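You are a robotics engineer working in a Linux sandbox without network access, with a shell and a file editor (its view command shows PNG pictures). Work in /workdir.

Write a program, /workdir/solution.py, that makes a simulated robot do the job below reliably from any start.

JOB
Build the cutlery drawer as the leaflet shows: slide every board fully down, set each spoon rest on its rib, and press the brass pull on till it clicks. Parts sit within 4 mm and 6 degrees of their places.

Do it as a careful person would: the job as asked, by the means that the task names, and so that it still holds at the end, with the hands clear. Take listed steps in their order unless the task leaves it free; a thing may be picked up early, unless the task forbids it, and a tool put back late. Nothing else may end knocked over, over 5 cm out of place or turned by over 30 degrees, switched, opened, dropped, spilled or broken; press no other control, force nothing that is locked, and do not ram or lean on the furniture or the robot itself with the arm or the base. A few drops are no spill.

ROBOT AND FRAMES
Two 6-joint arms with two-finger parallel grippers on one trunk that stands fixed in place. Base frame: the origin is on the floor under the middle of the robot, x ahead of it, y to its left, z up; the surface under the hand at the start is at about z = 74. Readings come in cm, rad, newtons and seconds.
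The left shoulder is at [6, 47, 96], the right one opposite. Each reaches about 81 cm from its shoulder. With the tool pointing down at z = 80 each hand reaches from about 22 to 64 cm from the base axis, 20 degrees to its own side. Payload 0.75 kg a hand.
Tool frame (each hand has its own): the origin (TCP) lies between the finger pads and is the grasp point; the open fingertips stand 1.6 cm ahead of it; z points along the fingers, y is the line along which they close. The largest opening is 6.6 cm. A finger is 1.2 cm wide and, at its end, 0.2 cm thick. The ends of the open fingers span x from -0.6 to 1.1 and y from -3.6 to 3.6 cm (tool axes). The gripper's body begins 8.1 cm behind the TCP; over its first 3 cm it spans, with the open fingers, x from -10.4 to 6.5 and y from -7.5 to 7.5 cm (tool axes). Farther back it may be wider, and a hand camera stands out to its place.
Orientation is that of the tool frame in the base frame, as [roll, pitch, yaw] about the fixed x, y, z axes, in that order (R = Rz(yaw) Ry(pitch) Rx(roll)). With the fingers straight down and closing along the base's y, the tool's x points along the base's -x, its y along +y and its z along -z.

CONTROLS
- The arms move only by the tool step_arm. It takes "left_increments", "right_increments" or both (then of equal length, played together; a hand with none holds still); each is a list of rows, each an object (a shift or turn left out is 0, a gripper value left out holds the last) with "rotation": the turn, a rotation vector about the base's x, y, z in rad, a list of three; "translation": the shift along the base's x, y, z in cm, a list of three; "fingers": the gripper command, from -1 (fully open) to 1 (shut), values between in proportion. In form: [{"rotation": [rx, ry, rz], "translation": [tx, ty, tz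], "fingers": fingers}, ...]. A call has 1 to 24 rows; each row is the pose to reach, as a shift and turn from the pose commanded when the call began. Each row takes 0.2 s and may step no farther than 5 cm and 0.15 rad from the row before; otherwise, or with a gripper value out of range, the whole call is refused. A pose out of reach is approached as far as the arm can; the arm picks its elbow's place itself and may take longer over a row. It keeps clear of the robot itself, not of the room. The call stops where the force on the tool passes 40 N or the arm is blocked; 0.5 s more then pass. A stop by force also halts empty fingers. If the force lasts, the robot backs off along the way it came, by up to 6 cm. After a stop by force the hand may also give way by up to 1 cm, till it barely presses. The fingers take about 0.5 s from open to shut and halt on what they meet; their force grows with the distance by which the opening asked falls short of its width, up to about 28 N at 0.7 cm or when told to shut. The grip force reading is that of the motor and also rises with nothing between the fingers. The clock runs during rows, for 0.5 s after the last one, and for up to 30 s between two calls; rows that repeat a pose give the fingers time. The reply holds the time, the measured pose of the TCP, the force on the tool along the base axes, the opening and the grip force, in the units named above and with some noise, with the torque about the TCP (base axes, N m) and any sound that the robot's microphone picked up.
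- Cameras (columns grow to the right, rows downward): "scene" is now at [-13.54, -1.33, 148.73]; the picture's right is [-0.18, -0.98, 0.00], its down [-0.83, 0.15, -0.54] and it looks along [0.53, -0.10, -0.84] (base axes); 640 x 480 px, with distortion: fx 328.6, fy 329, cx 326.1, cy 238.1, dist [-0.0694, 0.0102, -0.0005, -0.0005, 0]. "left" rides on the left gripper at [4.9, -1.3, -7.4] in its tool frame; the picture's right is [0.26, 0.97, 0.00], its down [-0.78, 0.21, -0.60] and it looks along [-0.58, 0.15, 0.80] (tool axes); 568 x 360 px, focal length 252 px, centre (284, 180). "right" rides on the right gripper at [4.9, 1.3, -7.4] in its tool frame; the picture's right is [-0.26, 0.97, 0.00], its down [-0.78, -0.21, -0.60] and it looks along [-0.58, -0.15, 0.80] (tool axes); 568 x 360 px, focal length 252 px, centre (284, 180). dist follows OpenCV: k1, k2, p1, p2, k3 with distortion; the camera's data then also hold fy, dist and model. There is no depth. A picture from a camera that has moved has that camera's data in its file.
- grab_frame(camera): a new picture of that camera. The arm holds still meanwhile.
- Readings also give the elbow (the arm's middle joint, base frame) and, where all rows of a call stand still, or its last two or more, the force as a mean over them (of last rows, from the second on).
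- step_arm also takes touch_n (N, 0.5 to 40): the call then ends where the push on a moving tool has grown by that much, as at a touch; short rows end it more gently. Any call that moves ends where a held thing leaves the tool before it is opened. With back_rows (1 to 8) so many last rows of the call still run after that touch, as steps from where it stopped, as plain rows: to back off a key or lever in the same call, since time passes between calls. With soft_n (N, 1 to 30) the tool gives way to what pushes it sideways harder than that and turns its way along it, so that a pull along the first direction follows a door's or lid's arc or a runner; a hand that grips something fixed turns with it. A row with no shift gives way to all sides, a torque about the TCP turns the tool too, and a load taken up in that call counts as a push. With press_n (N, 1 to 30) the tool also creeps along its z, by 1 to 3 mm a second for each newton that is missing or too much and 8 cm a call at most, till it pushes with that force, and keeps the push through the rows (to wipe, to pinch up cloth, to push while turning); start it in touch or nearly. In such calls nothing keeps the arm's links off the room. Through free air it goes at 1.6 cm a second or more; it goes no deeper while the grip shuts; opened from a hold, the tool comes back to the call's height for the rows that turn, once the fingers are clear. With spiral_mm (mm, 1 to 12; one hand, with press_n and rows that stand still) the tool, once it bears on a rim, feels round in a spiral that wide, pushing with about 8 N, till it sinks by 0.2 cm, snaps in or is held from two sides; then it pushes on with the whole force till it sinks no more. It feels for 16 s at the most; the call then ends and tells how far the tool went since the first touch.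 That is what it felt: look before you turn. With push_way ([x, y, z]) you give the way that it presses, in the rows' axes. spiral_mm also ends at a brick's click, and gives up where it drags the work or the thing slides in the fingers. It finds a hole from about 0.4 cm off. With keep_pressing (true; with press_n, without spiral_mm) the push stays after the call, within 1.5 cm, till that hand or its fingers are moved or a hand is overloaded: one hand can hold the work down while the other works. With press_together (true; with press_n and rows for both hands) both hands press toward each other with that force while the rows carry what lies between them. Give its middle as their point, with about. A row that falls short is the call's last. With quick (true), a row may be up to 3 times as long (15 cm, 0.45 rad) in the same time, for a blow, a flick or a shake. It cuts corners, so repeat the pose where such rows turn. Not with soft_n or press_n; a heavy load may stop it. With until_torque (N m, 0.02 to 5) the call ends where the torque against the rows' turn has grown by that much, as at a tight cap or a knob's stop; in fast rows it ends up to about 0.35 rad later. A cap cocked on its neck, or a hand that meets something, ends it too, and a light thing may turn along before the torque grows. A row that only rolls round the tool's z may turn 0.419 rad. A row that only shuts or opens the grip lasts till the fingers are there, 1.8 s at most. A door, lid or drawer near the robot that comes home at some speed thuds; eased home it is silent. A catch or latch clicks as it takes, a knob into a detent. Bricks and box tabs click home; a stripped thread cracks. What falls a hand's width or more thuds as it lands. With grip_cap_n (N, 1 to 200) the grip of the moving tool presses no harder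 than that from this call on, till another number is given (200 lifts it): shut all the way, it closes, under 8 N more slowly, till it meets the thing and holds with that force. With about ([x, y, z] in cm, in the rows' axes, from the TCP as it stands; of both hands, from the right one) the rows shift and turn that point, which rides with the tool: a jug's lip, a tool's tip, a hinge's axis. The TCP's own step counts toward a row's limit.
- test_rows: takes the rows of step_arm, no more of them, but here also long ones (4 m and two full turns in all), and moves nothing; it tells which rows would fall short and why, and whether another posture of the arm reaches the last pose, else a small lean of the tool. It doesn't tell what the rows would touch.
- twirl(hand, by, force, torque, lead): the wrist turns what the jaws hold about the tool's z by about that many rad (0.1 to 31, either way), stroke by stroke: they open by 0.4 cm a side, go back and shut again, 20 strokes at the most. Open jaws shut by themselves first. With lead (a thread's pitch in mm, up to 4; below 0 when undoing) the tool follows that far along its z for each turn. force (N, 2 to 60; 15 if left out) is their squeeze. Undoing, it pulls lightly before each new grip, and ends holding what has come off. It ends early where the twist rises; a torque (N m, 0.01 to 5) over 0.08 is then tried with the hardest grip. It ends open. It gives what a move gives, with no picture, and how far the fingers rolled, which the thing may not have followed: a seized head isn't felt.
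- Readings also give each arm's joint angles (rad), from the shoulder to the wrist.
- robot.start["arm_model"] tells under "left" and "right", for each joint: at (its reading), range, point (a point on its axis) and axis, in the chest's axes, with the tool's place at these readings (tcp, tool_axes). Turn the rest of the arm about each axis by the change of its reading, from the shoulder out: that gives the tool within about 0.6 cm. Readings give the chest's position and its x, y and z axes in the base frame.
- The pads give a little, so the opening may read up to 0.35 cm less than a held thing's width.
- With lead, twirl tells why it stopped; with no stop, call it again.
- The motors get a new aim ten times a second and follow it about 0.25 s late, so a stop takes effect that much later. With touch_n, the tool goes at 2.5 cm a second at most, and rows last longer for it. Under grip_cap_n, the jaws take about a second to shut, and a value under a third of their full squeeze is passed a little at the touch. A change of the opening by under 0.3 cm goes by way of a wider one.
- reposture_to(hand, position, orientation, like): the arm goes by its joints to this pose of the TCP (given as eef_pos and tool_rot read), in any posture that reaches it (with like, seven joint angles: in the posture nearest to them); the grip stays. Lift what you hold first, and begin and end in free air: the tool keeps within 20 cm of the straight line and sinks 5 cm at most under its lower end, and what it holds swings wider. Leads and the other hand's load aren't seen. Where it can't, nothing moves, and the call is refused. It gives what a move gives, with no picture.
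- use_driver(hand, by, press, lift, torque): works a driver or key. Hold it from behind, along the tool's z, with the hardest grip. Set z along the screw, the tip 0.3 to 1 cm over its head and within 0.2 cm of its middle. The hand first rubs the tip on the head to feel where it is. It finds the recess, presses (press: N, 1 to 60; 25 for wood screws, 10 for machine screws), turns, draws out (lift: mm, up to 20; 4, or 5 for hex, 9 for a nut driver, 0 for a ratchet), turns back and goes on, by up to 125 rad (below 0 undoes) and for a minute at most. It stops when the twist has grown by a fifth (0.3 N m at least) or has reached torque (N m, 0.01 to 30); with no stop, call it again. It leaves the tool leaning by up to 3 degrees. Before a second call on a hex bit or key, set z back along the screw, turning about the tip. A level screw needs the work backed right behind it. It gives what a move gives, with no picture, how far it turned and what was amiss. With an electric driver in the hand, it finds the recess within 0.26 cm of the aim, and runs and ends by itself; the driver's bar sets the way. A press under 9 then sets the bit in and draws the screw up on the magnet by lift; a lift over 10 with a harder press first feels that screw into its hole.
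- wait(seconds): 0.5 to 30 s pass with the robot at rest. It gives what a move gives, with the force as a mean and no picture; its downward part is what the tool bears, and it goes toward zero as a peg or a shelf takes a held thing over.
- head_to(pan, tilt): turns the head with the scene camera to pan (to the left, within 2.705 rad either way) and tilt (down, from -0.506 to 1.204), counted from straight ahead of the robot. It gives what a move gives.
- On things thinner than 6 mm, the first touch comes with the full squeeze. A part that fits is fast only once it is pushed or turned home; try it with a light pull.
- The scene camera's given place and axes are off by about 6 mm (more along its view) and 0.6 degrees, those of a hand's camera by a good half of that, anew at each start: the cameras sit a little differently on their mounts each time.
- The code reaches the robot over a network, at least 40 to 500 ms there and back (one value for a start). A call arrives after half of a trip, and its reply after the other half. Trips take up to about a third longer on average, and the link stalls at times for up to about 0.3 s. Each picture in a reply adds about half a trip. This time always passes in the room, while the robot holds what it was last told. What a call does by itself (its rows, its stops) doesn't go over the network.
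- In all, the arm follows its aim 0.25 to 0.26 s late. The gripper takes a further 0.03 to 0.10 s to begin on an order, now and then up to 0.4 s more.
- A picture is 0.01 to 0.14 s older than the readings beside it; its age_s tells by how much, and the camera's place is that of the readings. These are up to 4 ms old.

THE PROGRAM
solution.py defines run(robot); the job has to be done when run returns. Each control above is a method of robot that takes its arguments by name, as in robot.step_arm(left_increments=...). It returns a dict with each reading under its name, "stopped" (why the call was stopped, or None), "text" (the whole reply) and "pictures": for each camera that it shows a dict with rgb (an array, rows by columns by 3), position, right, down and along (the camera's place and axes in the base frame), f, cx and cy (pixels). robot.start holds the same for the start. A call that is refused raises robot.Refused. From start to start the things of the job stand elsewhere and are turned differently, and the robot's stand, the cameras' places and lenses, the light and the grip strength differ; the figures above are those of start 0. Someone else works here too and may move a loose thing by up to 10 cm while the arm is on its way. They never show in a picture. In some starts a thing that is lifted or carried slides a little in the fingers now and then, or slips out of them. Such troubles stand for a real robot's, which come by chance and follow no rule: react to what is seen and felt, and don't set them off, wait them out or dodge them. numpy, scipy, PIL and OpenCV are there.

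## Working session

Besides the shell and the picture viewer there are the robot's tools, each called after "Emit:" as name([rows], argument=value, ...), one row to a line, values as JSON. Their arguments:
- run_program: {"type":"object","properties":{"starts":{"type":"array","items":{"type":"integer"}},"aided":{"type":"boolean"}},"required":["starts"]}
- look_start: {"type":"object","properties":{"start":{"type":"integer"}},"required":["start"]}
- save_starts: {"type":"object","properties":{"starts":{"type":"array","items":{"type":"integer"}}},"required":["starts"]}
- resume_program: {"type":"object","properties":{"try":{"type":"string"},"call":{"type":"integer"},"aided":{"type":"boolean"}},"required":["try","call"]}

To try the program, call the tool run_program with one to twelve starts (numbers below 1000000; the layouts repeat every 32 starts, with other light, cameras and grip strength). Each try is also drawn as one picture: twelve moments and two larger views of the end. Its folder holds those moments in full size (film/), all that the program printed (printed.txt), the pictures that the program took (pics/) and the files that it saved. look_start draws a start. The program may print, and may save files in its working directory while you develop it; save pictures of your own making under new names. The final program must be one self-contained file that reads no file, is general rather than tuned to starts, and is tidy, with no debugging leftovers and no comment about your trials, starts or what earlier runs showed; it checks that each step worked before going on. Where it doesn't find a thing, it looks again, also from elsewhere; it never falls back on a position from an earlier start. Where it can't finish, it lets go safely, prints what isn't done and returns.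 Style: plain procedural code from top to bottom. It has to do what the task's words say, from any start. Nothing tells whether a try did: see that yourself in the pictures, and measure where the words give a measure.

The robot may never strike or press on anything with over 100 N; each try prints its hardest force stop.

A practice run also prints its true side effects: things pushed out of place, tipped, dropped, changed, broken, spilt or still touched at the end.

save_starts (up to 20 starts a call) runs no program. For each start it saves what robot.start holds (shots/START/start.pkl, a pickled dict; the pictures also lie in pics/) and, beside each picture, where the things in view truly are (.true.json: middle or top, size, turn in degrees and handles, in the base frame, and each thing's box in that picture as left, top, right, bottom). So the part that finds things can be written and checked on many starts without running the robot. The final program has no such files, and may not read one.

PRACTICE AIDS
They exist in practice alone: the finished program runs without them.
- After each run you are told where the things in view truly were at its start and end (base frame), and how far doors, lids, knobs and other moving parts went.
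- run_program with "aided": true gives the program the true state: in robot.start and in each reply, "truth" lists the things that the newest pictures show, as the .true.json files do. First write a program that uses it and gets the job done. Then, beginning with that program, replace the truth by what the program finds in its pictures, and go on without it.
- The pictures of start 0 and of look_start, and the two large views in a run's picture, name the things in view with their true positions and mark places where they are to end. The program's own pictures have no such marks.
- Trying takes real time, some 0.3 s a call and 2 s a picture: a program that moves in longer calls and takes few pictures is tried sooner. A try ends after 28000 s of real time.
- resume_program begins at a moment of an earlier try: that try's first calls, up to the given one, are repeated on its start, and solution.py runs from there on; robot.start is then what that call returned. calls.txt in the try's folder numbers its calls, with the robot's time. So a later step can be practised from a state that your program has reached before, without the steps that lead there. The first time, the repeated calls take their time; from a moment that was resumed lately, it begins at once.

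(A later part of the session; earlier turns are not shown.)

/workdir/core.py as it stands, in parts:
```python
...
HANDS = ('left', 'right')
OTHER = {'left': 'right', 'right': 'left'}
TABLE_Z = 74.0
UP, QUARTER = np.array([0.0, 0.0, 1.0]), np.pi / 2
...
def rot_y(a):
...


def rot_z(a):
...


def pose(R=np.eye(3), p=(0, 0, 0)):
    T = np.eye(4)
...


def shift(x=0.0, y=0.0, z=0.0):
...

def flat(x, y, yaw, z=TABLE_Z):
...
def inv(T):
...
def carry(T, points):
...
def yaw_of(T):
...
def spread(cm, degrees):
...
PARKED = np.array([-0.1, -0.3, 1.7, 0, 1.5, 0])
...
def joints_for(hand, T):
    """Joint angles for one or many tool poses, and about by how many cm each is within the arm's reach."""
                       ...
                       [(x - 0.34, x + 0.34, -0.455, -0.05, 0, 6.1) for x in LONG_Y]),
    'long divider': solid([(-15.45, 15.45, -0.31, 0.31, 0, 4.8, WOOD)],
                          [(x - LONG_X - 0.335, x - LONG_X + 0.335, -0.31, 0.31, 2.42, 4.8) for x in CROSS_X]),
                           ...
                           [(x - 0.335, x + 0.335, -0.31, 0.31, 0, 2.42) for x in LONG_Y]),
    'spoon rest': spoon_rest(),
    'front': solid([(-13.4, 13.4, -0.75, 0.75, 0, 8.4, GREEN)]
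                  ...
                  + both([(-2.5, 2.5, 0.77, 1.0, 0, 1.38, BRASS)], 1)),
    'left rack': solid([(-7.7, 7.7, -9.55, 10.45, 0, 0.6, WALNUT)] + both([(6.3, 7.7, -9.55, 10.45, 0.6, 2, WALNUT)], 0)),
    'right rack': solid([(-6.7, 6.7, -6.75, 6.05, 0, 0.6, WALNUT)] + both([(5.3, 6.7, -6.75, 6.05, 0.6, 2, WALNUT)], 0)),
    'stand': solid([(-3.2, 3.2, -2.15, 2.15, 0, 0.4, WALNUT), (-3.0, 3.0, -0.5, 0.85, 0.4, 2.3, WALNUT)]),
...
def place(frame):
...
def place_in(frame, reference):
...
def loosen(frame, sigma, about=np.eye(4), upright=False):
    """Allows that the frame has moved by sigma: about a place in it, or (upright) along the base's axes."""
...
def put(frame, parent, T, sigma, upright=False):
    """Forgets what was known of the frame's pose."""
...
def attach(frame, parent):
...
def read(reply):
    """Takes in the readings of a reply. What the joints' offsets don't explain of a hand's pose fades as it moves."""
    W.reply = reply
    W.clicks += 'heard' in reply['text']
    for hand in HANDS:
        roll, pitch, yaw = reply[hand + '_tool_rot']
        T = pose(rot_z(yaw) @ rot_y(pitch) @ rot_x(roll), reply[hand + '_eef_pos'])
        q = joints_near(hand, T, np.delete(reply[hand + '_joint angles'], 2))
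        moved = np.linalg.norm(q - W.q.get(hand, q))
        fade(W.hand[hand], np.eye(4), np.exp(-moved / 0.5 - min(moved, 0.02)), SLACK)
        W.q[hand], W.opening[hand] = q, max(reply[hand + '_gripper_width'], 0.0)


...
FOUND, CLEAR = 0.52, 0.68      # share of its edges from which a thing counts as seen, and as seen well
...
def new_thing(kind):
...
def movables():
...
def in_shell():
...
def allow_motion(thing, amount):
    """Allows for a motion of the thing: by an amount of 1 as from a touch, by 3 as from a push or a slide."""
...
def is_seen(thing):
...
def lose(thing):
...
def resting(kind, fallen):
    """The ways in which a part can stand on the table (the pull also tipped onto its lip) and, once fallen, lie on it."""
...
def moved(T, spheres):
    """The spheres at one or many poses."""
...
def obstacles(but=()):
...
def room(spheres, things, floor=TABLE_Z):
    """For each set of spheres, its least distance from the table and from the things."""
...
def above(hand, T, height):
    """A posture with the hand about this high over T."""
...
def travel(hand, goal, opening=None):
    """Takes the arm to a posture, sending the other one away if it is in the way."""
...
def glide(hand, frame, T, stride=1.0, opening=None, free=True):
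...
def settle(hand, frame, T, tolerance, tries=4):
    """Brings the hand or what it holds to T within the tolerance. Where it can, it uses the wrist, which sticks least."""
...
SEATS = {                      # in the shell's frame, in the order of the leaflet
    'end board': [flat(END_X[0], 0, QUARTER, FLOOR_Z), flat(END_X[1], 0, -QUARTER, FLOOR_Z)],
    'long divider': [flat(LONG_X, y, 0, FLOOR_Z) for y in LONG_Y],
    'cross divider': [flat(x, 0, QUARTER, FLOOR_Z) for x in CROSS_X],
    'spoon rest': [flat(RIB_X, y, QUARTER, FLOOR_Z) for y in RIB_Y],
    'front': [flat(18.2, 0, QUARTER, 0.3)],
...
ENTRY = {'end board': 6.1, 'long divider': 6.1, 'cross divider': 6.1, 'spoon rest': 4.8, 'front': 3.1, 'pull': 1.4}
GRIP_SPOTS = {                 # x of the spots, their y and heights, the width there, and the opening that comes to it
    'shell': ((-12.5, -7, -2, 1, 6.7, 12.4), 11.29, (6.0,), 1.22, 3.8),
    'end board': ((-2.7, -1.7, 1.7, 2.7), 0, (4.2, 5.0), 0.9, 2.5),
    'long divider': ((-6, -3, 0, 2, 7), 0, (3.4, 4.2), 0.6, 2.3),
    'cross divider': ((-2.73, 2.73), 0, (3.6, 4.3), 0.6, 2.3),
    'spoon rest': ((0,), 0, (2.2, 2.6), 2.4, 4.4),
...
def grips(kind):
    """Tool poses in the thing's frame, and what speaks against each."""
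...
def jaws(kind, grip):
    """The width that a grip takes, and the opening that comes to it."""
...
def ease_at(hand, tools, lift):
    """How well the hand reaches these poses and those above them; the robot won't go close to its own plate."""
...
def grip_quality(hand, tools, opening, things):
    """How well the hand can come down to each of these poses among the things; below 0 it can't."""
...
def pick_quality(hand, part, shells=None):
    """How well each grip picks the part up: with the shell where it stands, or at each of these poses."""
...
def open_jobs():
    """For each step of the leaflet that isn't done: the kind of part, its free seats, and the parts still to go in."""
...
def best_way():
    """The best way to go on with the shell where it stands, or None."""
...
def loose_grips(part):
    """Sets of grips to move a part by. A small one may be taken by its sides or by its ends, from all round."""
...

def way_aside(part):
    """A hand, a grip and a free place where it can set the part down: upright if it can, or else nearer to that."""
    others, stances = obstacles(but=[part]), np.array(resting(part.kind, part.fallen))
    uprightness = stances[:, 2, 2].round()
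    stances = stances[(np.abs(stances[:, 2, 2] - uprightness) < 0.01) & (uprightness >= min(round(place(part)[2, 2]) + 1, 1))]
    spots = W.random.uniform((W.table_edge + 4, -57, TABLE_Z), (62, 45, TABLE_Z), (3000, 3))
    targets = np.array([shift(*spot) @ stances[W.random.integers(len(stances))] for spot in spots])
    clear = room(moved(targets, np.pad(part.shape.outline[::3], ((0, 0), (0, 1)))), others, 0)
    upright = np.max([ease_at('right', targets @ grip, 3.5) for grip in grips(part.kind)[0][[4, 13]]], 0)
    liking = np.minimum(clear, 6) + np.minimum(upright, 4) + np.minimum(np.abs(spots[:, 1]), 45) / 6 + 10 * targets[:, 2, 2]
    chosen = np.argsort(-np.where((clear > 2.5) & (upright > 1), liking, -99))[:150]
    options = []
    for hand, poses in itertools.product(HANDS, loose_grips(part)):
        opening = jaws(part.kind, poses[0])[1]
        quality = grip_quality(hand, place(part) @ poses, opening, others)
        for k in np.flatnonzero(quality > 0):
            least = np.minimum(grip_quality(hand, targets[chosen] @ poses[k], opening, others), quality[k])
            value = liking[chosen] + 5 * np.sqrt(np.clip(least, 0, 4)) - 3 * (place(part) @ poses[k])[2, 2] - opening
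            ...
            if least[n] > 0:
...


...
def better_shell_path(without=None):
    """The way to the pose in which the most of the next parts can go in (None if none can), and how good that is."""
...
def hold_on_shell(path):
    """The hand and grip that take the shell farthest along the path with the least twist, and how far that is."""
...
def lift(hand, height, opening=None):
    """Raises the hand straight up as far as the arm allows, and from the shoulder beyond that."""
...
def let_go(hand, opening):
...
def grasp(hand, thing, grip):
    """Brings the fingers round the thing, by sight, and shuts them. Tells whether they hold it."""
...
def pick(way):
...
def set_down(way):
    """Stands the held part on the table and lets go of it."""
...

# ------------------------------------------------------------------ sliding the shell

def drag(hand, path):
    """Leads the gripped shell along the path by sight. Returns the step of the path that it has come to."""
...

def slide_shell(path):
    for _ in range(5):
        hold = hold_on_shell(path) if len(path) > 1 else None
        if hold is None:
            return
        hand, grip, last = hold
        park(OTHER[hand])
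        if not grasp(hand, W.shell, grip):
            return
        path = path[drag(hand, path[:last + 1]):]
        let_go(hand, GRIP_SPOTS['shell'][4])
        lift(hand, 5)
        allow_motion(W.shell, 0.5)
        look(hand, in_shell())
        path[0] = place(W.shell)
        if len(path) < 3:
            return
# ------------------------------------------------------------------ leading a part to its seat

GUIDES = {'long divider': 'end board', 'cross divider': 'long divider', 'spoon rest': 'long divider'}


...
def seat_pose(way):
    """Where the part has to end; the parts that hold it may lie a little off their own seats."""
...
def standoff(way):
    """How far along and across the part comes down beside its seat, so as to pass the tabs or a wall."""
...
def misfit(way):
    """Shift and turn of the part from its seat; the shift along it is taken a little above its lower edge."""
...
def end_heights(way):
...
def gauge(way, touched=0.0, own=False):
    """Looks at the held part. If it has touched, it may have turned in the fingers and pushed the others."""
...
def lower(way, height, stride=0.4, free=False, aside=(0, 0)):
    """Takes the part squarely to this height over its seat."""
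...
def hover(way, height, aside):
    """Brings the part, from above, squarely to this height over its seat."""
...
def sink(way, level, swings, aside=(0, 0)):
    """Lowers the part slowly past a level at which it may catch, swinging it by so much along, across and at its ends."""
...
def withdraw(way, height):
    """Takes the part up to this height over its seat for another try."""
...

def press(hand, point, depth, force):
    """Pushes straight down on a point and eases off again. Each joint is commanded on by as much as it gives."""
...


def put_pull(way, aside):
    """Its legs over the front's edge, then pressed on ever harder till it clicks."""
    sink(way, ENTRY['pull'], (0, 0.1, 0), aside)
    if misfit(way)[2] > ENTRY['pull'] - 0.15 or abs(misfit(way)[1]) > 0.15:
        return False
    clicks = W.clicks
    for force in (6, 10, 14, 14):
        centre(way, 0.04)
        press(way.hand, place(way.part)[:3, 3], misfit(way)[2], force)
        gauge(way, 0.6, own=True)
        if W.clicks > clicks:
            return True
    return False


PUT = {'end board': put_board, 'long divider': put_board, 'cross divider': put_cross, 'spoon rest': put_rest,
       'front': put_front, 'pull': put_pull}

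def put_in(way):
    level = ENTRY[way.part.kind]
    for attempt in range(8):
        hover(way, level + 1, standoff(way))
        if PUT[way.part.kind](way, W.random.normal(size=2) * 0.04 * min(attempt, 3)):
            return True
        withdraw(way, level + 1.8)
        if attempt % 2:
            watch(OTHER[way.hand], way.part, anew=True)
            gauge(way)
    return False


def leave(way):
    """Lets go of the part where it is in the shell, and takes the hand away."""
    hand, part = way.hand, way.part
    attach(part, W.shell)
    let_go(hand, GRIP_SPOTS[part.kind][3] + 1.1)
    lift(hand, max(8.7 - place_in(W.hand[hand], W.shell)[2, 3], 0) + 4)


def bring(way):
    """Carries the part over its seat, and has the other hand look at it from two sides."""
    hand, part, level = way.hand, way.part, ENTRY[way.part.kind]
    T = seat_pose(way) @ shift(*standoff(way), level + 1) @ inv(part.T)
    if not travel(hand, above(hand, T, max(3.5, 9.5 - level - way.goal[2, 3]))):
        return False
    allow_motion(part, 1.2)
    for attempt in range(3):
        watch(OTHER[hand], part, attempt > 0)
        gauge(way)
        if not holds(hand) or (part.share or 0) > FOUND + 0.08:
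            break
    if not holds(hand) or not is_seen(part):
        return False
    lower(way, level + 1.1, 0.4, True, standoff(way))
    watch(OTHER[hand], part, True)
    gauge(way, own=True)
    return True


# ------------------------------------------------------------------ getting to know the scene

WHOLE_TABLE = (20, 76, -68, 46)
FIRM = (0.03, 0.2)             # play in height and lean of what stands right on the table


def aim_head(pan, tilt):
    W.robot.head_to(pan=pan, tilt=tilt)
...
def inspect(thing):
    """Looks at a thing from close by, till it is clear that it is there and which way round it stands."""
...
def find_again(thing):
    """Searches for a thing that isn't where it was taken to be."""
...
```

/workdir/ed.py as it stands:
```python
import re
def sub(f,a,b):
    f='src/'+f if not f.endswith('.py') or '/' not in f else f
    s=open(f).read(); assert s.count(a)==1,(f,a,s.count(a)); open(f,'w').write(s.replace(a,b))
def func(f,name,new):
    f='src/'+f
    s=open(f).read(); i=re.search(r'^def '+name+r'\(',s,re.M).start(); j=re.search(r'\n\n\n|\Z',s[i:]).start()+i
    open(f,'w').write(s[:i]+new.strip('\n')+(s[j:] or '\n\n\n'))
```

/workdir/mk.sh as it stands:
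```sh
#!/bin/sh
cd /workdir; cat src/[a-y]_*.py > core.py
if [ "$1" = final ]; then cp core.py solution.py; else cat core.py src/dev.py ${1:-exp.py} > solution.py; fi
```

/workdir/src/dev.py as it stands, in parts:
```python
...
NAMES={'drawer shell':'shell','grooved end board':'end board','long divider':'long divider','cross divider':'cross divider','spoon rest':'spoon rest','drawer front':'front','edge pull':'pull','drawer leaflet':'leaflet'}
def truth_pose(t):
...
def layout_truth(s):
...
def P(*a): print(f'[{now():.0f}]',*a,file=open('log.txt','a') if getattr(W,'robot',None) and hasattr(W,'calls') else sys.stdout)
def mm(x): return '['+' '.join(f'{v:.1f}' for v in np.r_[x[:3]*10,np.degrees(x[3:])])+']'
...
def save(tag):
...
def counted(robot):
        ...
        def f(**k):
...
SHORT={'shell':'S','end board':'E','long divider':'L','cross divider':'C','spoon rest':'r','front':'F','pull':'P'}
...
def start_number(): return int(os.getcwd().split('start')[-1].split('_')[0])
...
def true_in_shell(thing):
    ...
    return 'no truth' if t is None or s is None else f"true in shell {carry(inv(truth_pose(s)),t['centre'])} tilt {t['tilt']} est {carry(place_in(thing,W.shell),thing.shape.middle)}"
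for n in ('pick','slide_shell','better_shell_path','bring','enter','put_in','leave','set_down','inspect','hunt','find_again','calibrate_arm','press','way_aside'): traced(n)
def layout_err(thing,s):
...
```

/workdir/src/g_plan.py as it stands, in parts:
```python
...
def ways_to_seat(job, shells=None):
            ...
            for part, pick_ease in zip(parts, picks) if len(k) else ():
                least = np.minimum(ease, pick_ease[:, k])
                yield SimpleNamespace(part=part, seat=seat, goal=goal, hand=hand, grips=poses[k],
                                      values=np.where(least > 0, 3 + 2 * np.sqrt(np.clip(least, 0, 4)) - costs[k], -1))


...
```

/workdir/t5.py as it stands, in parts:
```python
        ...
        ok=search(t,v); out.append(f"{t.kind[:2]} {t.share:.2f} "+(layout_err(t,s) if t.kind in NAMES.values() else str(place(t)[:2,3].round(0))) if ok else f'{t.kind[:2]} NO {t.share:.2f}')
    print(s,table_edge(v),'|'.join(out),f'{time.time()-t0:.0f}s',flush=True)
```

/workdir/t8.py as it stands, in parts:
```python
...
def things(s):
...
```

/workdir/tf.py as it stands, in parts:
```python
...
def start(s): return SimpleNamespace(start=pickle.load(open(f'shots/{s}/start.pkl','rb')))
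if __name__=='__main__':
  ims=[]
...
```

```bash
cd /workdir
cat > e1.py <<'E'
from ed import *
sub('c_estimate.py',"W.clicks += 'heard' in reply['text']","W.clicks += any(sound in str(reply.get('heard')) for sound in ('snap', 'click'))")
s=open('src/i_seat.py').read(); i=s.index('def press('); j=s.index('def put_pull(')
press=s[i:j]; open('src/i_seat.py','w').write(s[:i]+s[j:])
sub('h_skills.py',"# ------------------------------------------------------------------ sliding the shell",press+'''def poke(thing, spot, depth, force):
    """Presses down on a spot of a thing with the shut fingertips."""
    choices = list(itertools.product(range(4), range(-36, 37, 12)))
    turns = np.array([pose(rot_z(yaw_of(place(thing)) + k * QUARTER) @ rot_y(np.radians(180 + lean))) @ shift(-0.19, 0, -1.62)
                      for k, lean in choices])
    costs = np.array([(lean / 27) ** 2 + 0.5 * (k % 2 == 0) for k, lean in choices])
    tools = shift(*carry(place(thing), spot)) @ turns
    quality = np.array([grip_quality(hand, shift(z=0.5) @ tools, 0, obstacles(but=[thing])) for hand in HANDS])
    side, k = np.unravel_index(np.where(quality > 0, np.sqrt(np.clip(quality, 0, 4)) - costs, -9).argmax(), quality.shape)
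    hand = HANDS[side]
    if quality[side, k] <= 0 or not travel(hand, above(hand, tools[k], 5)):
        return
    look(hand)
    set_fingers(hand, 0.15)
    for height in (1.5, 0.4):
        T = shift(*carry(place(thing), spot) + height * UP) @ turns[k]
        glide(hand, W.hand[hand], T, 0.6)
        settle(hand, W.hand[hand], T, spread((0.2, 0.2, 0.3), 3), 2)
        look(hand)
    press(hand, carry(place(thing), spot), depth + 0.4, force)
    glide(hand, W.hand[hand], shift(z=1.5) @ T, 0.25)
    lift(hand, 5)
    set_fingers(hand, 6.6)


# ------------------------------------------------------------------ sliding the shell''')
func('h_skills.py','slide_shell','''
def slide_shell(path):
    """Slides the shell along the path, with a new grip where need be. Tells whether it has come to the end."""
    for _ in range(5):
        hold = hold_on_shell(path)
        if hold is None:
            return False
        hand, grip, last = hold
        park(OTHER[hand])
        if not grasp(hand, W.shell, grip):
            return False
        path = path[drag(hand, path[:last + 1]):]
        let_go(hand, GRIP_SPOTS['shell'][4])
        lift(hand, 5)
        allow_motion(W.shell, 0.5)
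        look(hand, in_shell())
        path[0] = place(W.shell)
        if len(path) < 3:
            return True
    return False
''')
sub('i_seat.py',"    for force in (6, 10, 14, 14):","    for force in (6, 9, 12):")
sub('i_seat.py',"""        if W.clicks > clicks:
            return True
    return False
""","""        if W.clicks > clicks:
            return True
    return False
""")
sub('i_seat.py',"""    clicks = W.clicks
    for force""","""    for force""")
sub('i_seat.py',"""    sink(way, ENTRY['pull'], (0, 0.1, 0), aside)
    if misfit""","""    clicks = W.clicks
    sink(way, ENTRY['pull'], (0, 0.1, 0), aside)
    if W.clicks > clicks:
        return True
    if misfit""")
func('i_seat.py','put_in','''
def put_in(way):
    level = ENTRY[way.part.kind]
    for attempt in range(6):
        if not holds(way.hand) or not is_seen(way.part):
            break
        hover(way, level + 1, standoff(way))
        if PUT[way.part.kind](way, W.random.normal(size=2) * 0.04 * min(attempt, 3)):
            return True
        withdraw(way, level + 1.8)
        if attempt % 2 or not is_seen(way.part):
            watch(OTHER[way.hand], way.part, anew=True)
            gauge(way)
    return False
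''')
func('i_seat.py','leave','''
def leave(way):
    """Lets go of the part where it is in the shell, and takes the hand away."""
    hand, part = way.hand, way.part
    part.seat, part.home = way.seat, inv(place(W.shell)) @ seat_pose(way)
    attach(part, W.shell)
    let_go(hand, GRIP_SPOTS[part.kind][3] + 1.1)
    lift(hand, max(8.7 - place_in(W.hand[hand], W.shell)[2, 3], 0) + 4)
    set_fingers(hand, 6.6)


def sits(way):
    """Checks from two sides that the part has come all the way down to its seat."""
    part, half = way.part, way.part.shape.high[0]
    loosen(part, spread((0.15, 0.06, 0.25), (0.7, min(12 / half, 3), 3 / half)))
    look(way.hand, in_shell())
    watch(OTHER[way.hand], part)
    look(OTHER[way.hand], in_shell())
    return is_seen(part) and end_heights(way).max() < 0.25 and (np.abs(misfit(way)) < spread(0.35, 5)).all()


def make_sure(way):
    """Presses on a part that has stayed too high. If it still doesn't sit, it counts as loose again."""
    part = way.part
    for force in (6, 14, None):
        if sits(way):
            return True
        heights = end_heights(way)
        if force is None or not is_seen(part) or heights.max() < 0.2 or np.abs(misfit(way)[:2]).max() > 0.5:
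            break
        spot = np.clip((heights[1] - heights[0]) / heights.max(), -0.75, 0.75) * part.shape.high[0]
        poke(part, (spot, 0, part.shape.high[2]), heights.max(), force)
    part.seat, part.sure = None, is_seen(part)
    return False
''')
func('i_seat.py','bring','''
def bring(way):
    """Carries the part over its seat, and has the other hand look at it from two sides."""
    hand, part, level = way.hand, way.part, ENTRY[way.part.kind]
    T = seat_pose(way) @ shift(*standoff(way), level + 1) @ inv(part.T)
    if joints_for(hand, T)[1] < -0.6 or not travel(hand, above(hand, T, max(3.5, 9.5 - level - way.goal[2, 3]))):
        return False
    allow_motion(part, 1.2)
    for attempt in range(3):
        if not holds(hand):
            return False
        watch(OTHER[hand], part, attempt > 0)
        gauge(way, 0.7 * attempt, own=attempt > 0)
        if (part.share or 0) > FOUND + 0.08:
            break
    W.shell.sure = is_seen(W.shell)
    if not is_seen(part) or not W.shell.sure:
        return False
    lower(way, level + 1.1, 0.4, True, standoff(way))
    watch(OTHER[hand], part, True)
    gauge(way, own=True)
    return True
''')
open('src/y_run.py','w').write('''

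# ------------------------------------------------------------------ the job

def take_stock():
    """Looks over the table with the hands out of the way, and searches for what isn't where it was taken to be."""
    for hand in HANDS:
        park(hand)
    look('scene')
    for thing in movables():
        thing.sure &= thing.seat is not None or thing.share is None or thing.share > 0.3
    due = [thing for thing in W.missing if thing.kind in SEATS or thing is W.shell]
    for thing in [thing for thing in movables() if not thing.sure] + due:
        find_again(thing)


def get_rid_of(way):
    """Empties the hand after a failure: what it still holds is set down, and what it has lost will be searched for."""
    hand, part = way.hand, way.part
    if W.held[hand] and holds(hand):
        aside = place_aside(part, [(hand, inv(part.T), 4)])
        if aside and set_down(aside):
            return
        glide(hand, part, shift(z=TABLE_Z - carry(place(part), part.shape.outline)[:, 2].min()) @ place(part), 0.5, free=False)
    if W.held[hand]:
        attach(part, None)
        part.sure, part.fallen = False, True
        lose(part)
        let_go(hand, 6.6)
        lift(hand, 5)


def fit_part(way):
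    if pick(way):
        for _ in range(3):
            if bring(way) and put_in(way):
                leave(way)
                return make_sure(way)
            if not holds(way.hand) or not W.shell.sure and not find_again(W.shell):
                break
    get_rid_of(way)
    return False


def make_room():
    """Sets aside the part that is due if it lies badly, or else the thing that is most in the way."""
    parts = open_jobs()[0][2]
    part = parts[W.setbacks % len(parts)]
    if part.kind == 'pull' and 0.8 < place(part)[2, 2] < 0.97:
        poke(part, (0, 0.3, 1.6), 0.4, 2)
        return inspect(part) and place(part)[2, 2] > 0.97
    loose = [thing for thing in movables() if thing.kind in ('spoon rest', 'pull', 'front') and thing.parent is None]
    upright = grips(part.kind)[1] < 0.5
    if part.parent is not W.shell and max(pick_quality(hand, part, shift(x=200)[None])[0, upright].max() for hand in HANDS) > 0.5:
        order = sorted(loose, key=lambda thing: max(-better_shell_path(thing)[1], -99) + 0.1 * distance_of(thing, W.shell))
    else:
        order = [part] + sorted((thing for thing in loose if thing is not part), key=lambda thing: distance_of(thing, part))
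    for thing in order:
        way = way_aside(thing)
        if way:
            done = pick(way) and set_down(way)
            get_rid_of(way)
            return done
    return False


def distance_of(thing, other):
    return np.linalg.norm(place_in(thing, other)[:3, 3])


def build():
    """Goes through the leaflet. Before each part it slides the shell or clears the way where that is needed."""
    slides = 0
    for _ in range(60):
        take_stock()
        if W.shell not in W.things or not open_jobs() or not open_jobs()[0][2] or W.setbacks > 7:
            return
        way = best_way()
        path = better_shell_path()[0] if (way is None and slides < 4) or (way and way.value < 6 and not slides) else None
        if path is not None and len(path) > 2:
            slides += 1
            W.setbacks += not slide_shell(path)
        elif way is None:
            slides = 0
            W.setbacks += 2 - make_room()
        elif fit_part(way):
            slides, W.setbacks = 0, 0
        else:
            W.setbacks += 1


def run(robot):
    begin(robot)
    try:
        if survey():
            build()
    except robot.Refused as refusal:
        print('The robot refused a command:', refusal)
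    for hand in HANDS:
        if W.held[hand]:
            get_rid_of(SimpleNamespace(hand=hand, part=W.held[hand]))
        park(hand)
    undone = [f'{len(seats)} x {kind}' for kind, seats, _ in open_jobs()]
    print('Not done: ' + ', '.join(undone) if undone else 'The drawer is built.')
''')
func('g_plan.py','way_aside','''
def place_aside(part, holds):
    """The best of the holds (hand, grip, quality) and a free place to set the part down: upright, or nearer to that."""
    others, stances = obstacles(but=[part]), np.array(resting(part.kind, part.fallen))
    uprightness = stances[:, 2, 2].round()
    stances = stances[(np.abs(stances[:, 2, 2] - uprightness) < 0.01) & (uprightness >= min(round(place(part)[2, 2]) + 1, 1))]
    spots = W.random.uniform((W.table_edge + 4, -57, TABLE_Z), (62, 45, TABLE_Z), (3000, 3))
    targets = np.array([shift(*spot) @ stances[W.random.integers(len(stances))] for spot in spots])
    clear = room(moved(targets, np.pad(part.shape.outline[::3], ((0, 0), (0, 1)))), others, 0)
    handy = np.max([ease_at('right', targets @ grip, 3.5) for grip in grips(part.kind)[0][[4, 13]]], 0)
    liking = np.minimum(clear, 6) + np.clip(handy, -4, 4) + np.minimum(np.abs(spots[:, 1]), 45) / 6 + 10 * targets[:, 2, 2]
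    chosen = [k for k in np.argsort(-liking) if clear[k] > 2][:200]
    options = []
    for hand, grip, quality in holds if chosen else ():
        opening = jaws(part.kind, grip)[1]
        least = np.minimum(grip_quality(hand, targets[chosen] @ grip, opening, others), quality)
        value = liking[chosen] + 5 * np.sqrt(np.clip(least, 0, 4)) - 3 * (place(part) @ grip)[2, 2] - opening
        n = np.argmax(np.where(least > 0, value, -99))
        if least[n] > 0:
            options.append(SimpleNamespace(part=part, hand=hand, grip=grip, target=targets[chosen[n]], value=value[n]))
    return max(options, key=lambda option: option.value, default=None)


def way_aside(part):
    holds = []
    for hand, poses in itertools.product(HANDS, loose_grips(part)):
        quality = grip_quality(hand, place(part) @ poses, jaws(part.kind, poses[0])[1], obstacles(but=[part]))
        holds += [(hand, poses[k], quality[k]) for k in np.flatnonzero(quality > 0)]
    return place_aside(part, holds)
''')
sub('g_plan.py',"def place_aside(part, holds):","def place_aside(part, choices):")
sub('g_plan.py',"The best of the holds (hand","The best of the choices (hand")
sub('g_plan.py',"in holds if chosen","in choices if chosen")
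sub('g_plan.py',"    holds = []\n","    choices = []\n")
sub('g_plan.py',"        holds += [","        choices += [")
sub('g_plan.py',"place_aside(part, holds)","place_aside(part, choices)")
sub('y_run.py',"max(-better_shell_path(thing)[1], -99)","-max(better_shell_path(thing)[1], 0)")
sub('dev.py',"'press','way_aside')","'press','way_aside','poke','make_room','make_sure','get_rid_of')")
E
python e1.py
cat > exp.py <<'E'
def report():
    s=start_number()
    P(' '.join(t.kind[:2]+' '+layout_err(t,s) for t in W.things if t.kind in ('shell','front','pull','spoon rest')))
    P('missing',[t.kind for t in W.missing],'edge',W.table_edge,'offs',[(W.arm[h].T*1000).round(0) for h in HANDS])
_survey,_fit_part,_sits,_begin,_slide,_run=survey,fit_part,sits,begin,slide_shell,run
def begin(robot):
    _begin(robot); W.calls=0; W.robot=counted(robot); W.t0=time.time()
def survey():
    ok=_survey(); report(); save('s'); return ok
def fit_part(way):
    P('WAY',way.part.kind,way.hand,way.seat,way.grip[:3,2:].T.ravel(),f'{way.value:.1f}','real',int(time.time()-W.t0)); W.way=way
    ok=_fit_part(way); save(str(sum(t.seat is not None for t in W.things))+('' if ok else f'f{W.setbacks}')); return ok
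def sits(way):
    ok=_sits(way); P('SITS',ok,mm(misfit(way)),f'{way.part.share or 0:.2f}',true_in_shell(way.part) if hasattr(W,'truth') else ''); return ok
def slide_shell(path):
    ok=_slide(path); P('SHELL',place(W.shell)[:2,3].round(0),round(np.degrees(yaw_of(place(W.shell)))),'goal',path[-1][:2,3].round(0),round(np.degrees(yaw_of(path[-1])))); return ok
def run(robot):
    try: _run(robot)
    except Exception: P('CRASH',traceback.format_exc()); save('crash')
    P('END',[(k,s) for k,s,_ in open_jobs()])
E
cat > sim.py <<'E'
# kinematic test of the planner
from tf import *
import core as co
def setup(s,seed):
    r=start(s); co.begin(r); W=co.W; W.random=np.random.default_rng(seed)
    T=layout_truth(s); x=[t for t in T if t['name']=='long divider'][0]['centre'][0]
    def add(k,U):
        t=co.new_thing(k); co.put(t,None,U,spread(.01,.01)); W.things.append(t)
    for t in T: add(NAMES[t['name']],truth_pose(t))
    for k,p in (('left rack',(x,28.5)),('right rack',(x+3,-34.2)),('stand',(x-14,-32.6))): add(k,flat(*p,0))
    W.shell=[t for t in W.things if t.kind=='shell'][0]; W.table_edge=x-17.3
    for h in HANDS: W.q[h]=PARKED.copy()
    return W
out=[]
def drive(hand,path,opening=None,free=True):
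    W=co.W; W.q[hand]=np.array(path[-1]); 
    if opening is not None: W.opening[hand]=opening
    return True
def set_fingers(hand,o): co.W.opening[hand]=co.W.width[hand]-.12 if o==0 else o
def look(c,wanted=None):
    for t in wanted or co.W.things: t.share=1
    return True
def park(h):
    if not co.travel(h,PARKED): out.append('NOPARK')
def put_in(way): co.lower(way,0); return True
def watch(hand,part,anew=False):
    if os.environ.get('WATCH') and not _watch(hand,part,anew): out.append('NOWATCH')
_watch=co.watch
def sits(way): return True
def logged(n,f):
    def g(*a): r=f(*a); out.append(n(r,*a)); return r
    return g
vars(co).update(drive=drive,set_fingers=set_fingers,look=look,park=park,put_in=put_in,watch=watch,sits=sits,inspect=lambda t:True)
co.fit_part=logged(lambda r,w:f"{SHORT[w.part.kind]}{w.hand[0]}{w.value:.1f}"+('' if r else '!!'),co.fit_part)
co.slide_shell=logged(lambda r,p:f"<{len(p)}:{p[-1][0,3]:.0f},{p[-1][1,3]:.0f},{np.degrees(yaw_of(p[-1])):.0f}>"+('' if r else '!!'),co.slide_shell)
co.set_down=logged(lambda r,w:f"aside({SHORT[w.part.kind]})"+('' if r else '!!'),co.set_down)
co.make_room=logged(lambda r:'' if r else 'room!!',co.make_room)
for n in ('grasp','bring'): setattr(co,n,logged(lambda r,*a,n=n:'' if r else n+'!',getattr(co,n)))
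if __name__=='__main__':
  for s in map(int,sys.argv[1:]):
    W=setup(s%32,s); out.clear(); t0=time.time()
    try: co.build()
    except Exception: out.append(traceback.format_exc())
    print(s,'OK' if not co.open_jobs() else 'FAIL',' '.join(o for o in out if o),f'{time.time()-t0:.0f}s',flush=True)
E
./mk.sh; export OMP_NUM_THREADS=1 OPENBLAS_NUM_THREADS=1; (python sim.py 0 2 4 6 > o1.txt 2>&1 &  python sim.py 1 3 5 7 > o2.txt 2>&1; wait); cat o1.txt o2.txt
```

```text
0 OK El6.4 <24:40,-7,-25> El6.9 Ll6.6 Ll6.2 Ll5.3 Cr6.8 Cr4.1 rr7.0 rr7.0 rr6.2 aside(r) rr7.1 Fr6.6 Pr6.4 18s
2 OK El6.4 <25:40,-3,148> El6.9 Ll6.7 Ll6.4 <28:35,-6,-77> Ll6.3 Cr6.8 Cr6.8 rr6.9 rr6.7 aside(r) rr6.7 aside(r) <4:33,-9,-87> rr6.5 Fr6.9 Pr7.0 18s
4 OK El6.4 <26:41,-3,141> El6.9 Ll6.7 Ll6.4 Ll6.4 Cr6.8 <4:41,-6,126> Cr4.1 rr7.0 rr7.0 rr6.0 rr4.3 Fr6.6 Pr5.5 13s
6 OK El6.4 <54:40,0,-17> El6.4 Ll7.0 Ll6.9 Ll6.3 Cr6.7 Cr2.9 rr7.0 rr7.0 rr6.6 aside(r) <47:44,-1,168> rr6.2 Fr5.8 Pr6.5 15s
1 OK El6.4 <27:40,-0,-18> El6.5 Ll7.0 Ll6.9 Ll6.3 Cr6.7 <5:38,-4,-3> Cr4.1 rr7.0 rr7.0 rr5.7 aside(F) aside(P) aside(r) rr8.1 <11:40,-6,-48> Fr7.0 Pr7.0 25s
3 OK El6.4 <24:41,-2,151> El6.9 Ll6.9 Ll6.6 Ll6.3 Cr6.8 Cr6.8 rr7.0 rr6.5 <25:34,-8,-94> rr6.6 rr6.4 Fr5.3 Pr7.0 12s
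5 OK El6.4 <23:41,-3,162> El6.9 Ll6.9 Ll6.3 <12:38,-7,107> Ll6.5 Cr6.8 Cr6.8 rr7.0 rr7.0 rr7.0 rr6.6 <12:44,-4,162> Fr7.0 aside(P) Pr7.3 16s
7 OK El6.4 <25:41,-2,145> El6.9 Ll6.8 Ll6.7 Ll6.4 Cr6.8 <4:40,-5,130> Cr4.1 rr7.0 rr7.0 rr7.0 rr5.5 Fr6.6 Pr6.4 12s
```

```bash
cd /workdir && cat > e1.py <<'E'
from ed import *
sub('g_plan.py',"""                least = np.minimum(ease, pick_ease[:, k])
                yield SimpleNamespace(part=part, seat=seat, goal=goal, hand=hand, grips=poses[k],
                                      values=np.where(least > 0, 3 + 2 * np.sqrt(np.clip(least, 0, 4)) - costs[k], -1))
""","""                values = 2 + 2 * np.sqrt(ease.clip(0, 4)) + 0.7 * np.sqrt(pick_ease[:, k].clip(0, 2)) - costs[k]
                values = np.where(np.minimum(ease, pick_ease[:, k]) > 0, values.clip(0.1), -1)
                yield SimpleNamespace(part=part, seat=seat, goal=goal, hand=hand, grips=poses[k], values=values)
""")
sub('y_run.py',"way.value < 6 and","way.value < 5.3 and")
func('y_run.py','make_room','''
def make_room():
    """Sets aside the part that is due if it lies badly, or else the thing that is most in the way."""
    parts = open_jobs()[0][2]
    part = parts[W.setbacks % len(parts)]
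    if part.kind == 'pull' and 0.8 < place(part)[2, 2] < 0.97:
        poke(part, (0, 0.3, 1.6), 0.4, 2)
        return inspect(part) and place(part)[2, 2] > 0.97
    loose = [thing for thing in movables() if thing.kind in ('spoon rest', 'pull', 'front') and thing.parent is None]
    order = sorted(loose, key=lambda thing: np.linalg.norm(place_in(thing, part)[:3, 3]))
    if part.fallen or part.parent is W.shell:
        order.insert(0, part)
    elif max(pick_quality(hand, part, shift(x=200)[None])[0, grips(part.kind)[1] < 0.5].max() for hand in HANDS) > 1.5:
        order.sort(key=lambda thing: -max(better_shell_path(thing)[1], 0) + 30 * (thing.kind == 'front'))
    for thing in order:
        way = way_aside(thing)
        if way:
            done = pick(way) and set_down(way)
            get_rid_of(way)
            return done
    return False
''')
s=open('src/y_run.py').read(); i=s.index('def distance_of'); j=s.index('def build'); open('src/y_run.py','w').write(s[:i]+s[j:])
E
python e1.py; ./mk.sh; export OMP_NUM_THREADS=1 OPENBLAS_NUM_THREADS=1; (python sim.py $(seq 0 2 31) > o1.txt 2>&1 &  python sim.py $(seq 1 2 31) > o2.txt 2>&1; wait); cat o1.txt o2.txt | sort -n
```

```text
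0 OK El6.9 <25:41,-2,-30> El6.9 Ll6.9 Ll6.6 Ll6.4 Cr6.8 <6:41,-7,-25> Cr5.3 rr7.0 rr7.0 rr6.9 aside(r) rr6.9 Fr6.6 Pr6.2 13s
1 OK El6.9 <28:41,1,-23> El6.9 Ll7.0 Ll6.9 Ll6.6 Cr6.7 <5:39,-3,-8> Cr4.8 rr7.0 rr7.0 rr6.5 aside(F) aside(r) rr7.5 Fr4.2 Pr3.7 19s
2 FAIL El6.9 <26:40,-5,143> El6.9 Ll6.5 Ll6.4 Ll6.1 Cr6.8 Cr6.8 rr7.0 rr7.0 aside(r) rr6.9 aside(F) aside(P) aside(P) aside(P) aside(P) aside(P) aside(P) aside(P) 69s
3 OK El6.9 <26:41,-4,141> El6.9 Ll6.7 Ll6.4 Ll6.3 Cr6.8 Cr6.8 rr7.0 rr7.0 rr6.8 <25:36,-7,-99> rr7.0 Fr6.7 Pr7.0 12s
4 OK El6.9 <27:41,-3,136> El6.9 Ll6.7 Ll6.5 Ll6.4 Cr6.8 Cr5.3 rr7.0 rr7.0 rr6.9 <4:39,-6,121> rr6.5 Fr6.5 Pr6.0 11s
5 OK El6.9 <23:41,-3,162> El6.9 Ll6.9 Ll6.4 Ll5.9 Cr6.8 Cr6.8 rr7.0 rr6.1 <31:45,-6,-48> rr7.0 rr7.0 Fr6.9 Pr5.8 13s
6 OK El6.8 <51:43,-1,-27> El6.9 Ll6.9 Ll6.6 Ll6.3 Cr6.7 Cr4.4 rr7.0 rr7.0 rr5.9 aside(r) <46:44,-1,158> rr7.2 Fr6.0 Pr6.9 14s
7 OK El6.9 <25:41,-2,145> El6.9 Ll6.8 Ll6.7 Ll6.4 Cr6.8 Cr5.3 rr7.0 rr7.0 rr5.7 <30:46,-6,-70> rr7.0 Fr7.0 Pr7.0 12s
8 OK El6.7 <29:45,-5,-50> El6.9 Ll6.3 Ll6.2 Ll5.9 Cr6.8 Cr5.3 rr7.0 rr6.5 <6:42,-8,-30> rr6.8 aside(r) rr6.6 Fr6.6 Pr6.5 15s
9 OK El6.9 <20:41,-9,155> El6.9 Ll6.3 Ll5.9 <35:41,-6,-35> Ll6.6 Cr6.8 Cr5.3 rr7.0 rr7.0 rr6.9 aside(r) rr4.8 Fr6.9 Pr6.7 19s
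10 OK El6.9 <25:43,-3,157> El6.9 Ll6.7 Ll6.3 Ll5.9 Cr6.8 Cr5.3 rr7.0 rr6.1 <24:34,-6,-93> rr7.0 rr6.1 Fr7.0 Pr7.0 14s
11 OK El6.2 <26:40,-5,144> El6.9 Ll6.4 Ll6.4 Ll6.3 Cr6.8 Cr5.3 rr7.0 rr6.7 aside(r) rr7.3 aside(r) <26:35,-7,-96> rr7.2 Fr7.0 Pr7.0 16s
12 OK El6.9 <30:41,-4,141> El6.9 Ll6.7 Ll6.4 Ll6.3 Cr6.8 Cr6.8 rr7.0 rr7.0 rr6.9 aside(r) <29:46,-8,-79> rr7.1 Fr7.0 Pr7.0 15s
13 OK El6.9 <28:40,-4,131> El6.9 Ll6.5 Ll6.5 Ll6.4 Cr6.8 Cr5.3 rr7.0 rr7.0 rr6.9 <30:38,-5,-84> rr6.6 Fr7.0 Pr7.0 13s
14 OK El6.9 <27:40,-3,135> El6.9 Ll6.7 Ll6.7 Ll6.4 Cr6.8 <3:41,-5,130> Cr5.3 rr7.0 rr6.6 rr6.1 rr3.1 Fr6.6 Pr6.2 18s
15 OK El6.9 <6:37,4,3> El5.1 Ll7.0 Ll7.0 Ll6.6 Cr6.3 Cr3.8 rr7.0 rr7.0 rr6.9 <60:42,1,168> rr5.9 Fr5.7 Pr4.7 13s
16 OK El6.7 <32:43,-3,124> El6.9 Ll6.4 Ll6.4 Ll6.4 Cr6.7 Cr6.6 rr7.0 rr7.0 rr6.9 <36:47,-6,-46> rr7.0 Fr6.6 Pr6.5 15s
17 OK El6.9 <31:40,-4,-47> El6.9 Ll6.6 Ll6.6 Ll6.3 Cr6.8 Cr5.3 rr7.0 rr7.0 rr6.5 aside(r) <28:45,-12,178> rr7.0 Fr7.0 Pr7.0 15s
18 OK El6.9 <26:40,-3,140> El6.9 Ll6.7 Ll6.5 Ll6.4 Cr6.8 Cr5.3 rr7.0 rr7.0 rr6.9 <27:36,-5,-90> rr6.9 Fr7.0 Pr7.0 15s
19 OK El6.9 <37:45,-4,-46> El6.9 Ll6.3 Ll6.3 Ll6.2 Cr6.8 Cr5.3 rr7.0 rr6.6 <7:40,-9,-51> rr7.0 aside(r) rr6.0 Fr7.0 Pr7.0 12s
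20 OK El6.6 <28:40,-4,134> El6.9 Ll6.6 Ll6.5 Ll6.4 Cr6.8 Cr5.3 rr7.0 rr7.0 rr6.9 aside(r) <3:39,-6,124> rr6.6 Fr6.5 Pr6.0 17s
21 OK El6.9 <22:37,2,-1> El4.6 Ll7.0 Ll7.0 Ll6.4 Cr6.7 <10:41,-6,-36> Cr5.3 rr7.0 rr7.0 rr6.5 <6:39,-4,-11> rr6.9 <9:40,-5,-46> Fr7.0 Pr7.0 13s
22 OK El6.9 <26:41,-5,138> El6.9 Ll6.5 Ll6.4 Ll6.3 Cr6.8 Cr5.3 rr7.0 rr7.0 rr6.9 <31:46,-6,-72> rr7.0 Fr7.0 Pr7.0 17s
23 OK El6.9 <4:37,-3,-114> El1.9 Ll7.0 Ll6.6 <9:36,-8,-74> Ll6.4 Cr6.8 Cr5.3 rr7.0 rr6.9 rr6.9 aside(r) <5:32,-8,-94> rr5.8 Fr7.0 Pr7.0 15s
24 OK El5.9 <26:40,-4,131> El6.9 Ll6.5 Ll6.5 Ll6.4 Cr6.8 Cr5.3 rr7.0 rr7.0 rr6.9 <29:40,-7,-89> rr7.0 Fr7.0 Pr7.0 14s
25 OK El6.9 <56:43,-1,-18> El6.9 Ll6.9 Ll6.6 Ll6.1 Cr6.3 Cr2.2 rr7.0 rr7.0 rr6.3 aside(F) aside(r) <8:41,-7,-28> rr6.0 Fr6.6 Pr6.5 24s
26 OK El6.9 <6:38,4,175> El3.6 Ll7.0 Ll7.0 Ll6.7 Cr6.8 Cr6.7 rl5.7 <55:54,1,45> rr5.1 <25:41,-6,145> rr7.0 rr6.6 Fr7.0 Pr6.5 13s
27 OK El6.8 <28:45,-5,133> El6.9 Ll6.2 Ll6.2 <32:44,-8,-22> Ll6.2 Cr6.8 Cr4.8 rr7.0 rr7.0 aside(r) rr6.8 aside(r) rr6.8 Fr5.9 Pr5.2 23s
28 OK El6.9 <27:41,-4,142> El6.9 Ll6.7 Ll6.4 Ll6.3 Cr6.8 Cr5.3 rr7.0 rr7.0 rr6.6 <26:38,-7,-93> rr7.0 Fr7.0 Pr7.0 13s
29 OK El6.9 <34:35,-6,-87> El6.9 Ll6.9 Ll6.6 Ll6.4 Cr6.8 Cr5.3 rr7.0 rr6.7 aside(r) rr5.6 aside(r) <21:46,-11,173> rr7.2 Fr7.0 Pr7.0 23s
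30 OK El6.9 <6:37,-1,180> El3.6 Ll7.0 Ll6.9 Ll5.7 Cr6.8 Cr6.8 rr7.0 <5:38,-5,175> rr6.5 <24:37,-3,-70> rr7.0 rr5.8 Fr7.0 Pr6.9 12s
31 OK El6.9 <51:42,-2,-18> El6.9 Ll6.9 Ll6.4 Ll6.0 Cr6.7 <4:39,-3,-8> Cr4.7 rr7.0 rr7.0 rr7.0 rr6.9 Fr4.0 Pr3.4 13s
```

```bash
cd /workdir && cat > t14.py <<'E'
from sim import *
W=setup(2,2)
t=min([t for t in W.things if t.kind=='spoon rest'],key=lambda t:place(t)[0,3] if 0 else t.T[0,3]); print(t.T[:3,3],np.degrees(yaw_of(t.T)))
for poses in co.loose_grips(t):
    tools=t.T@poses; q=co.grip_quality('right',tools,co.jaws(t.kind,poses[0])[1],co.obstacles(but=[t])); e=co.ease_at('right',tools,3.5); 
    for k in np.argsort(-e)[:4]: print(tools[k,:3,2],tools[k,:3,3],e[k],q[k],joints_for('right',tools[k]))
print(co.pick_quality('right',t).max())
w=co.way_aside(t); print(w and w.target)
E
python t14.py
```

```text
[ 23.4 -45.   74. ] -91.99999999999999
[-0.03 -1.   -0.  ] [ 23.45 -43.7   75.3 ] 1.4453693457132495 -104.49999999999997 (array([ 0.91,  1.06,  2.06, -0.63,  1.58, -0.01]), np.float64(2.1077408080838023))
[-0.03 -0.99 -0.16] [ 23.44 -43.72  75.5 ] 1.4448107737814055 -81.6968066505897 (array([ 0.9 ,  0.95,  2.14, -0.63,  1.45, -0.03]), np.float64(4.42009130942451))
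[-0.03 -0.95 -0.31] [ 23.44 -43.76  75.7 ] 1.4431488118806328 -57.337498183265524 (array([ 0.89,  0.83,  2.23, -0.63,  1.32, -0.05]), np.float64(6.770475352914874))
[-0.03 -0.89 -0.45] [ 23.44 -43.84  75.89] 1.4404243830286632 -32.021881616402595 (array([ 0.86,  0.71,  2.31, -0.64,  1.19, -0.08]), np.float64(9.137119777661765))
[-0.99  0.03 -0.16] [ 24.68 -45.04  75.5 ] 2.6832126678078403 -81.6968066505897 (array([0.03, 1.01, 1.8 , 0.07, 1.75, 0.02]), np.float64(3.2581787997936873))
[-0.95  0.03 -0.31] [ 24.64 -45.04  75.7 ] 2.635620305870745 -57.337498183265524 (array([0.03, 0.9 , 1.89, 0.07, 1.61, 0.02]), np.float64(5.436619555532463))
[-0.89  0.03 -0.45] [ 24.56 -45.04  75.89] 2.557602871214428 -32.021881616402595 (array([0.04, 0.79, 1.98, 0.06, 1.47, 0.03]), np.float64(7.651712412072067))
[-0.81  0.03 -0.59] [ 24.45 -45.04  76.06] 2.451081412005145 -6.373311447591675 (array([0.04, 0.68, 2.08, 0.06, 1.32, 0.03]), np.float64(9.881766770297078))
-0.2862645755632087
[[  0.71  -0.71   0.    39.42]
 [  0.71   0.71   0.   -55.88]
 [  0.     0.     1.    74.  ]
 [  0.     0.     0.     1.  ]]
```

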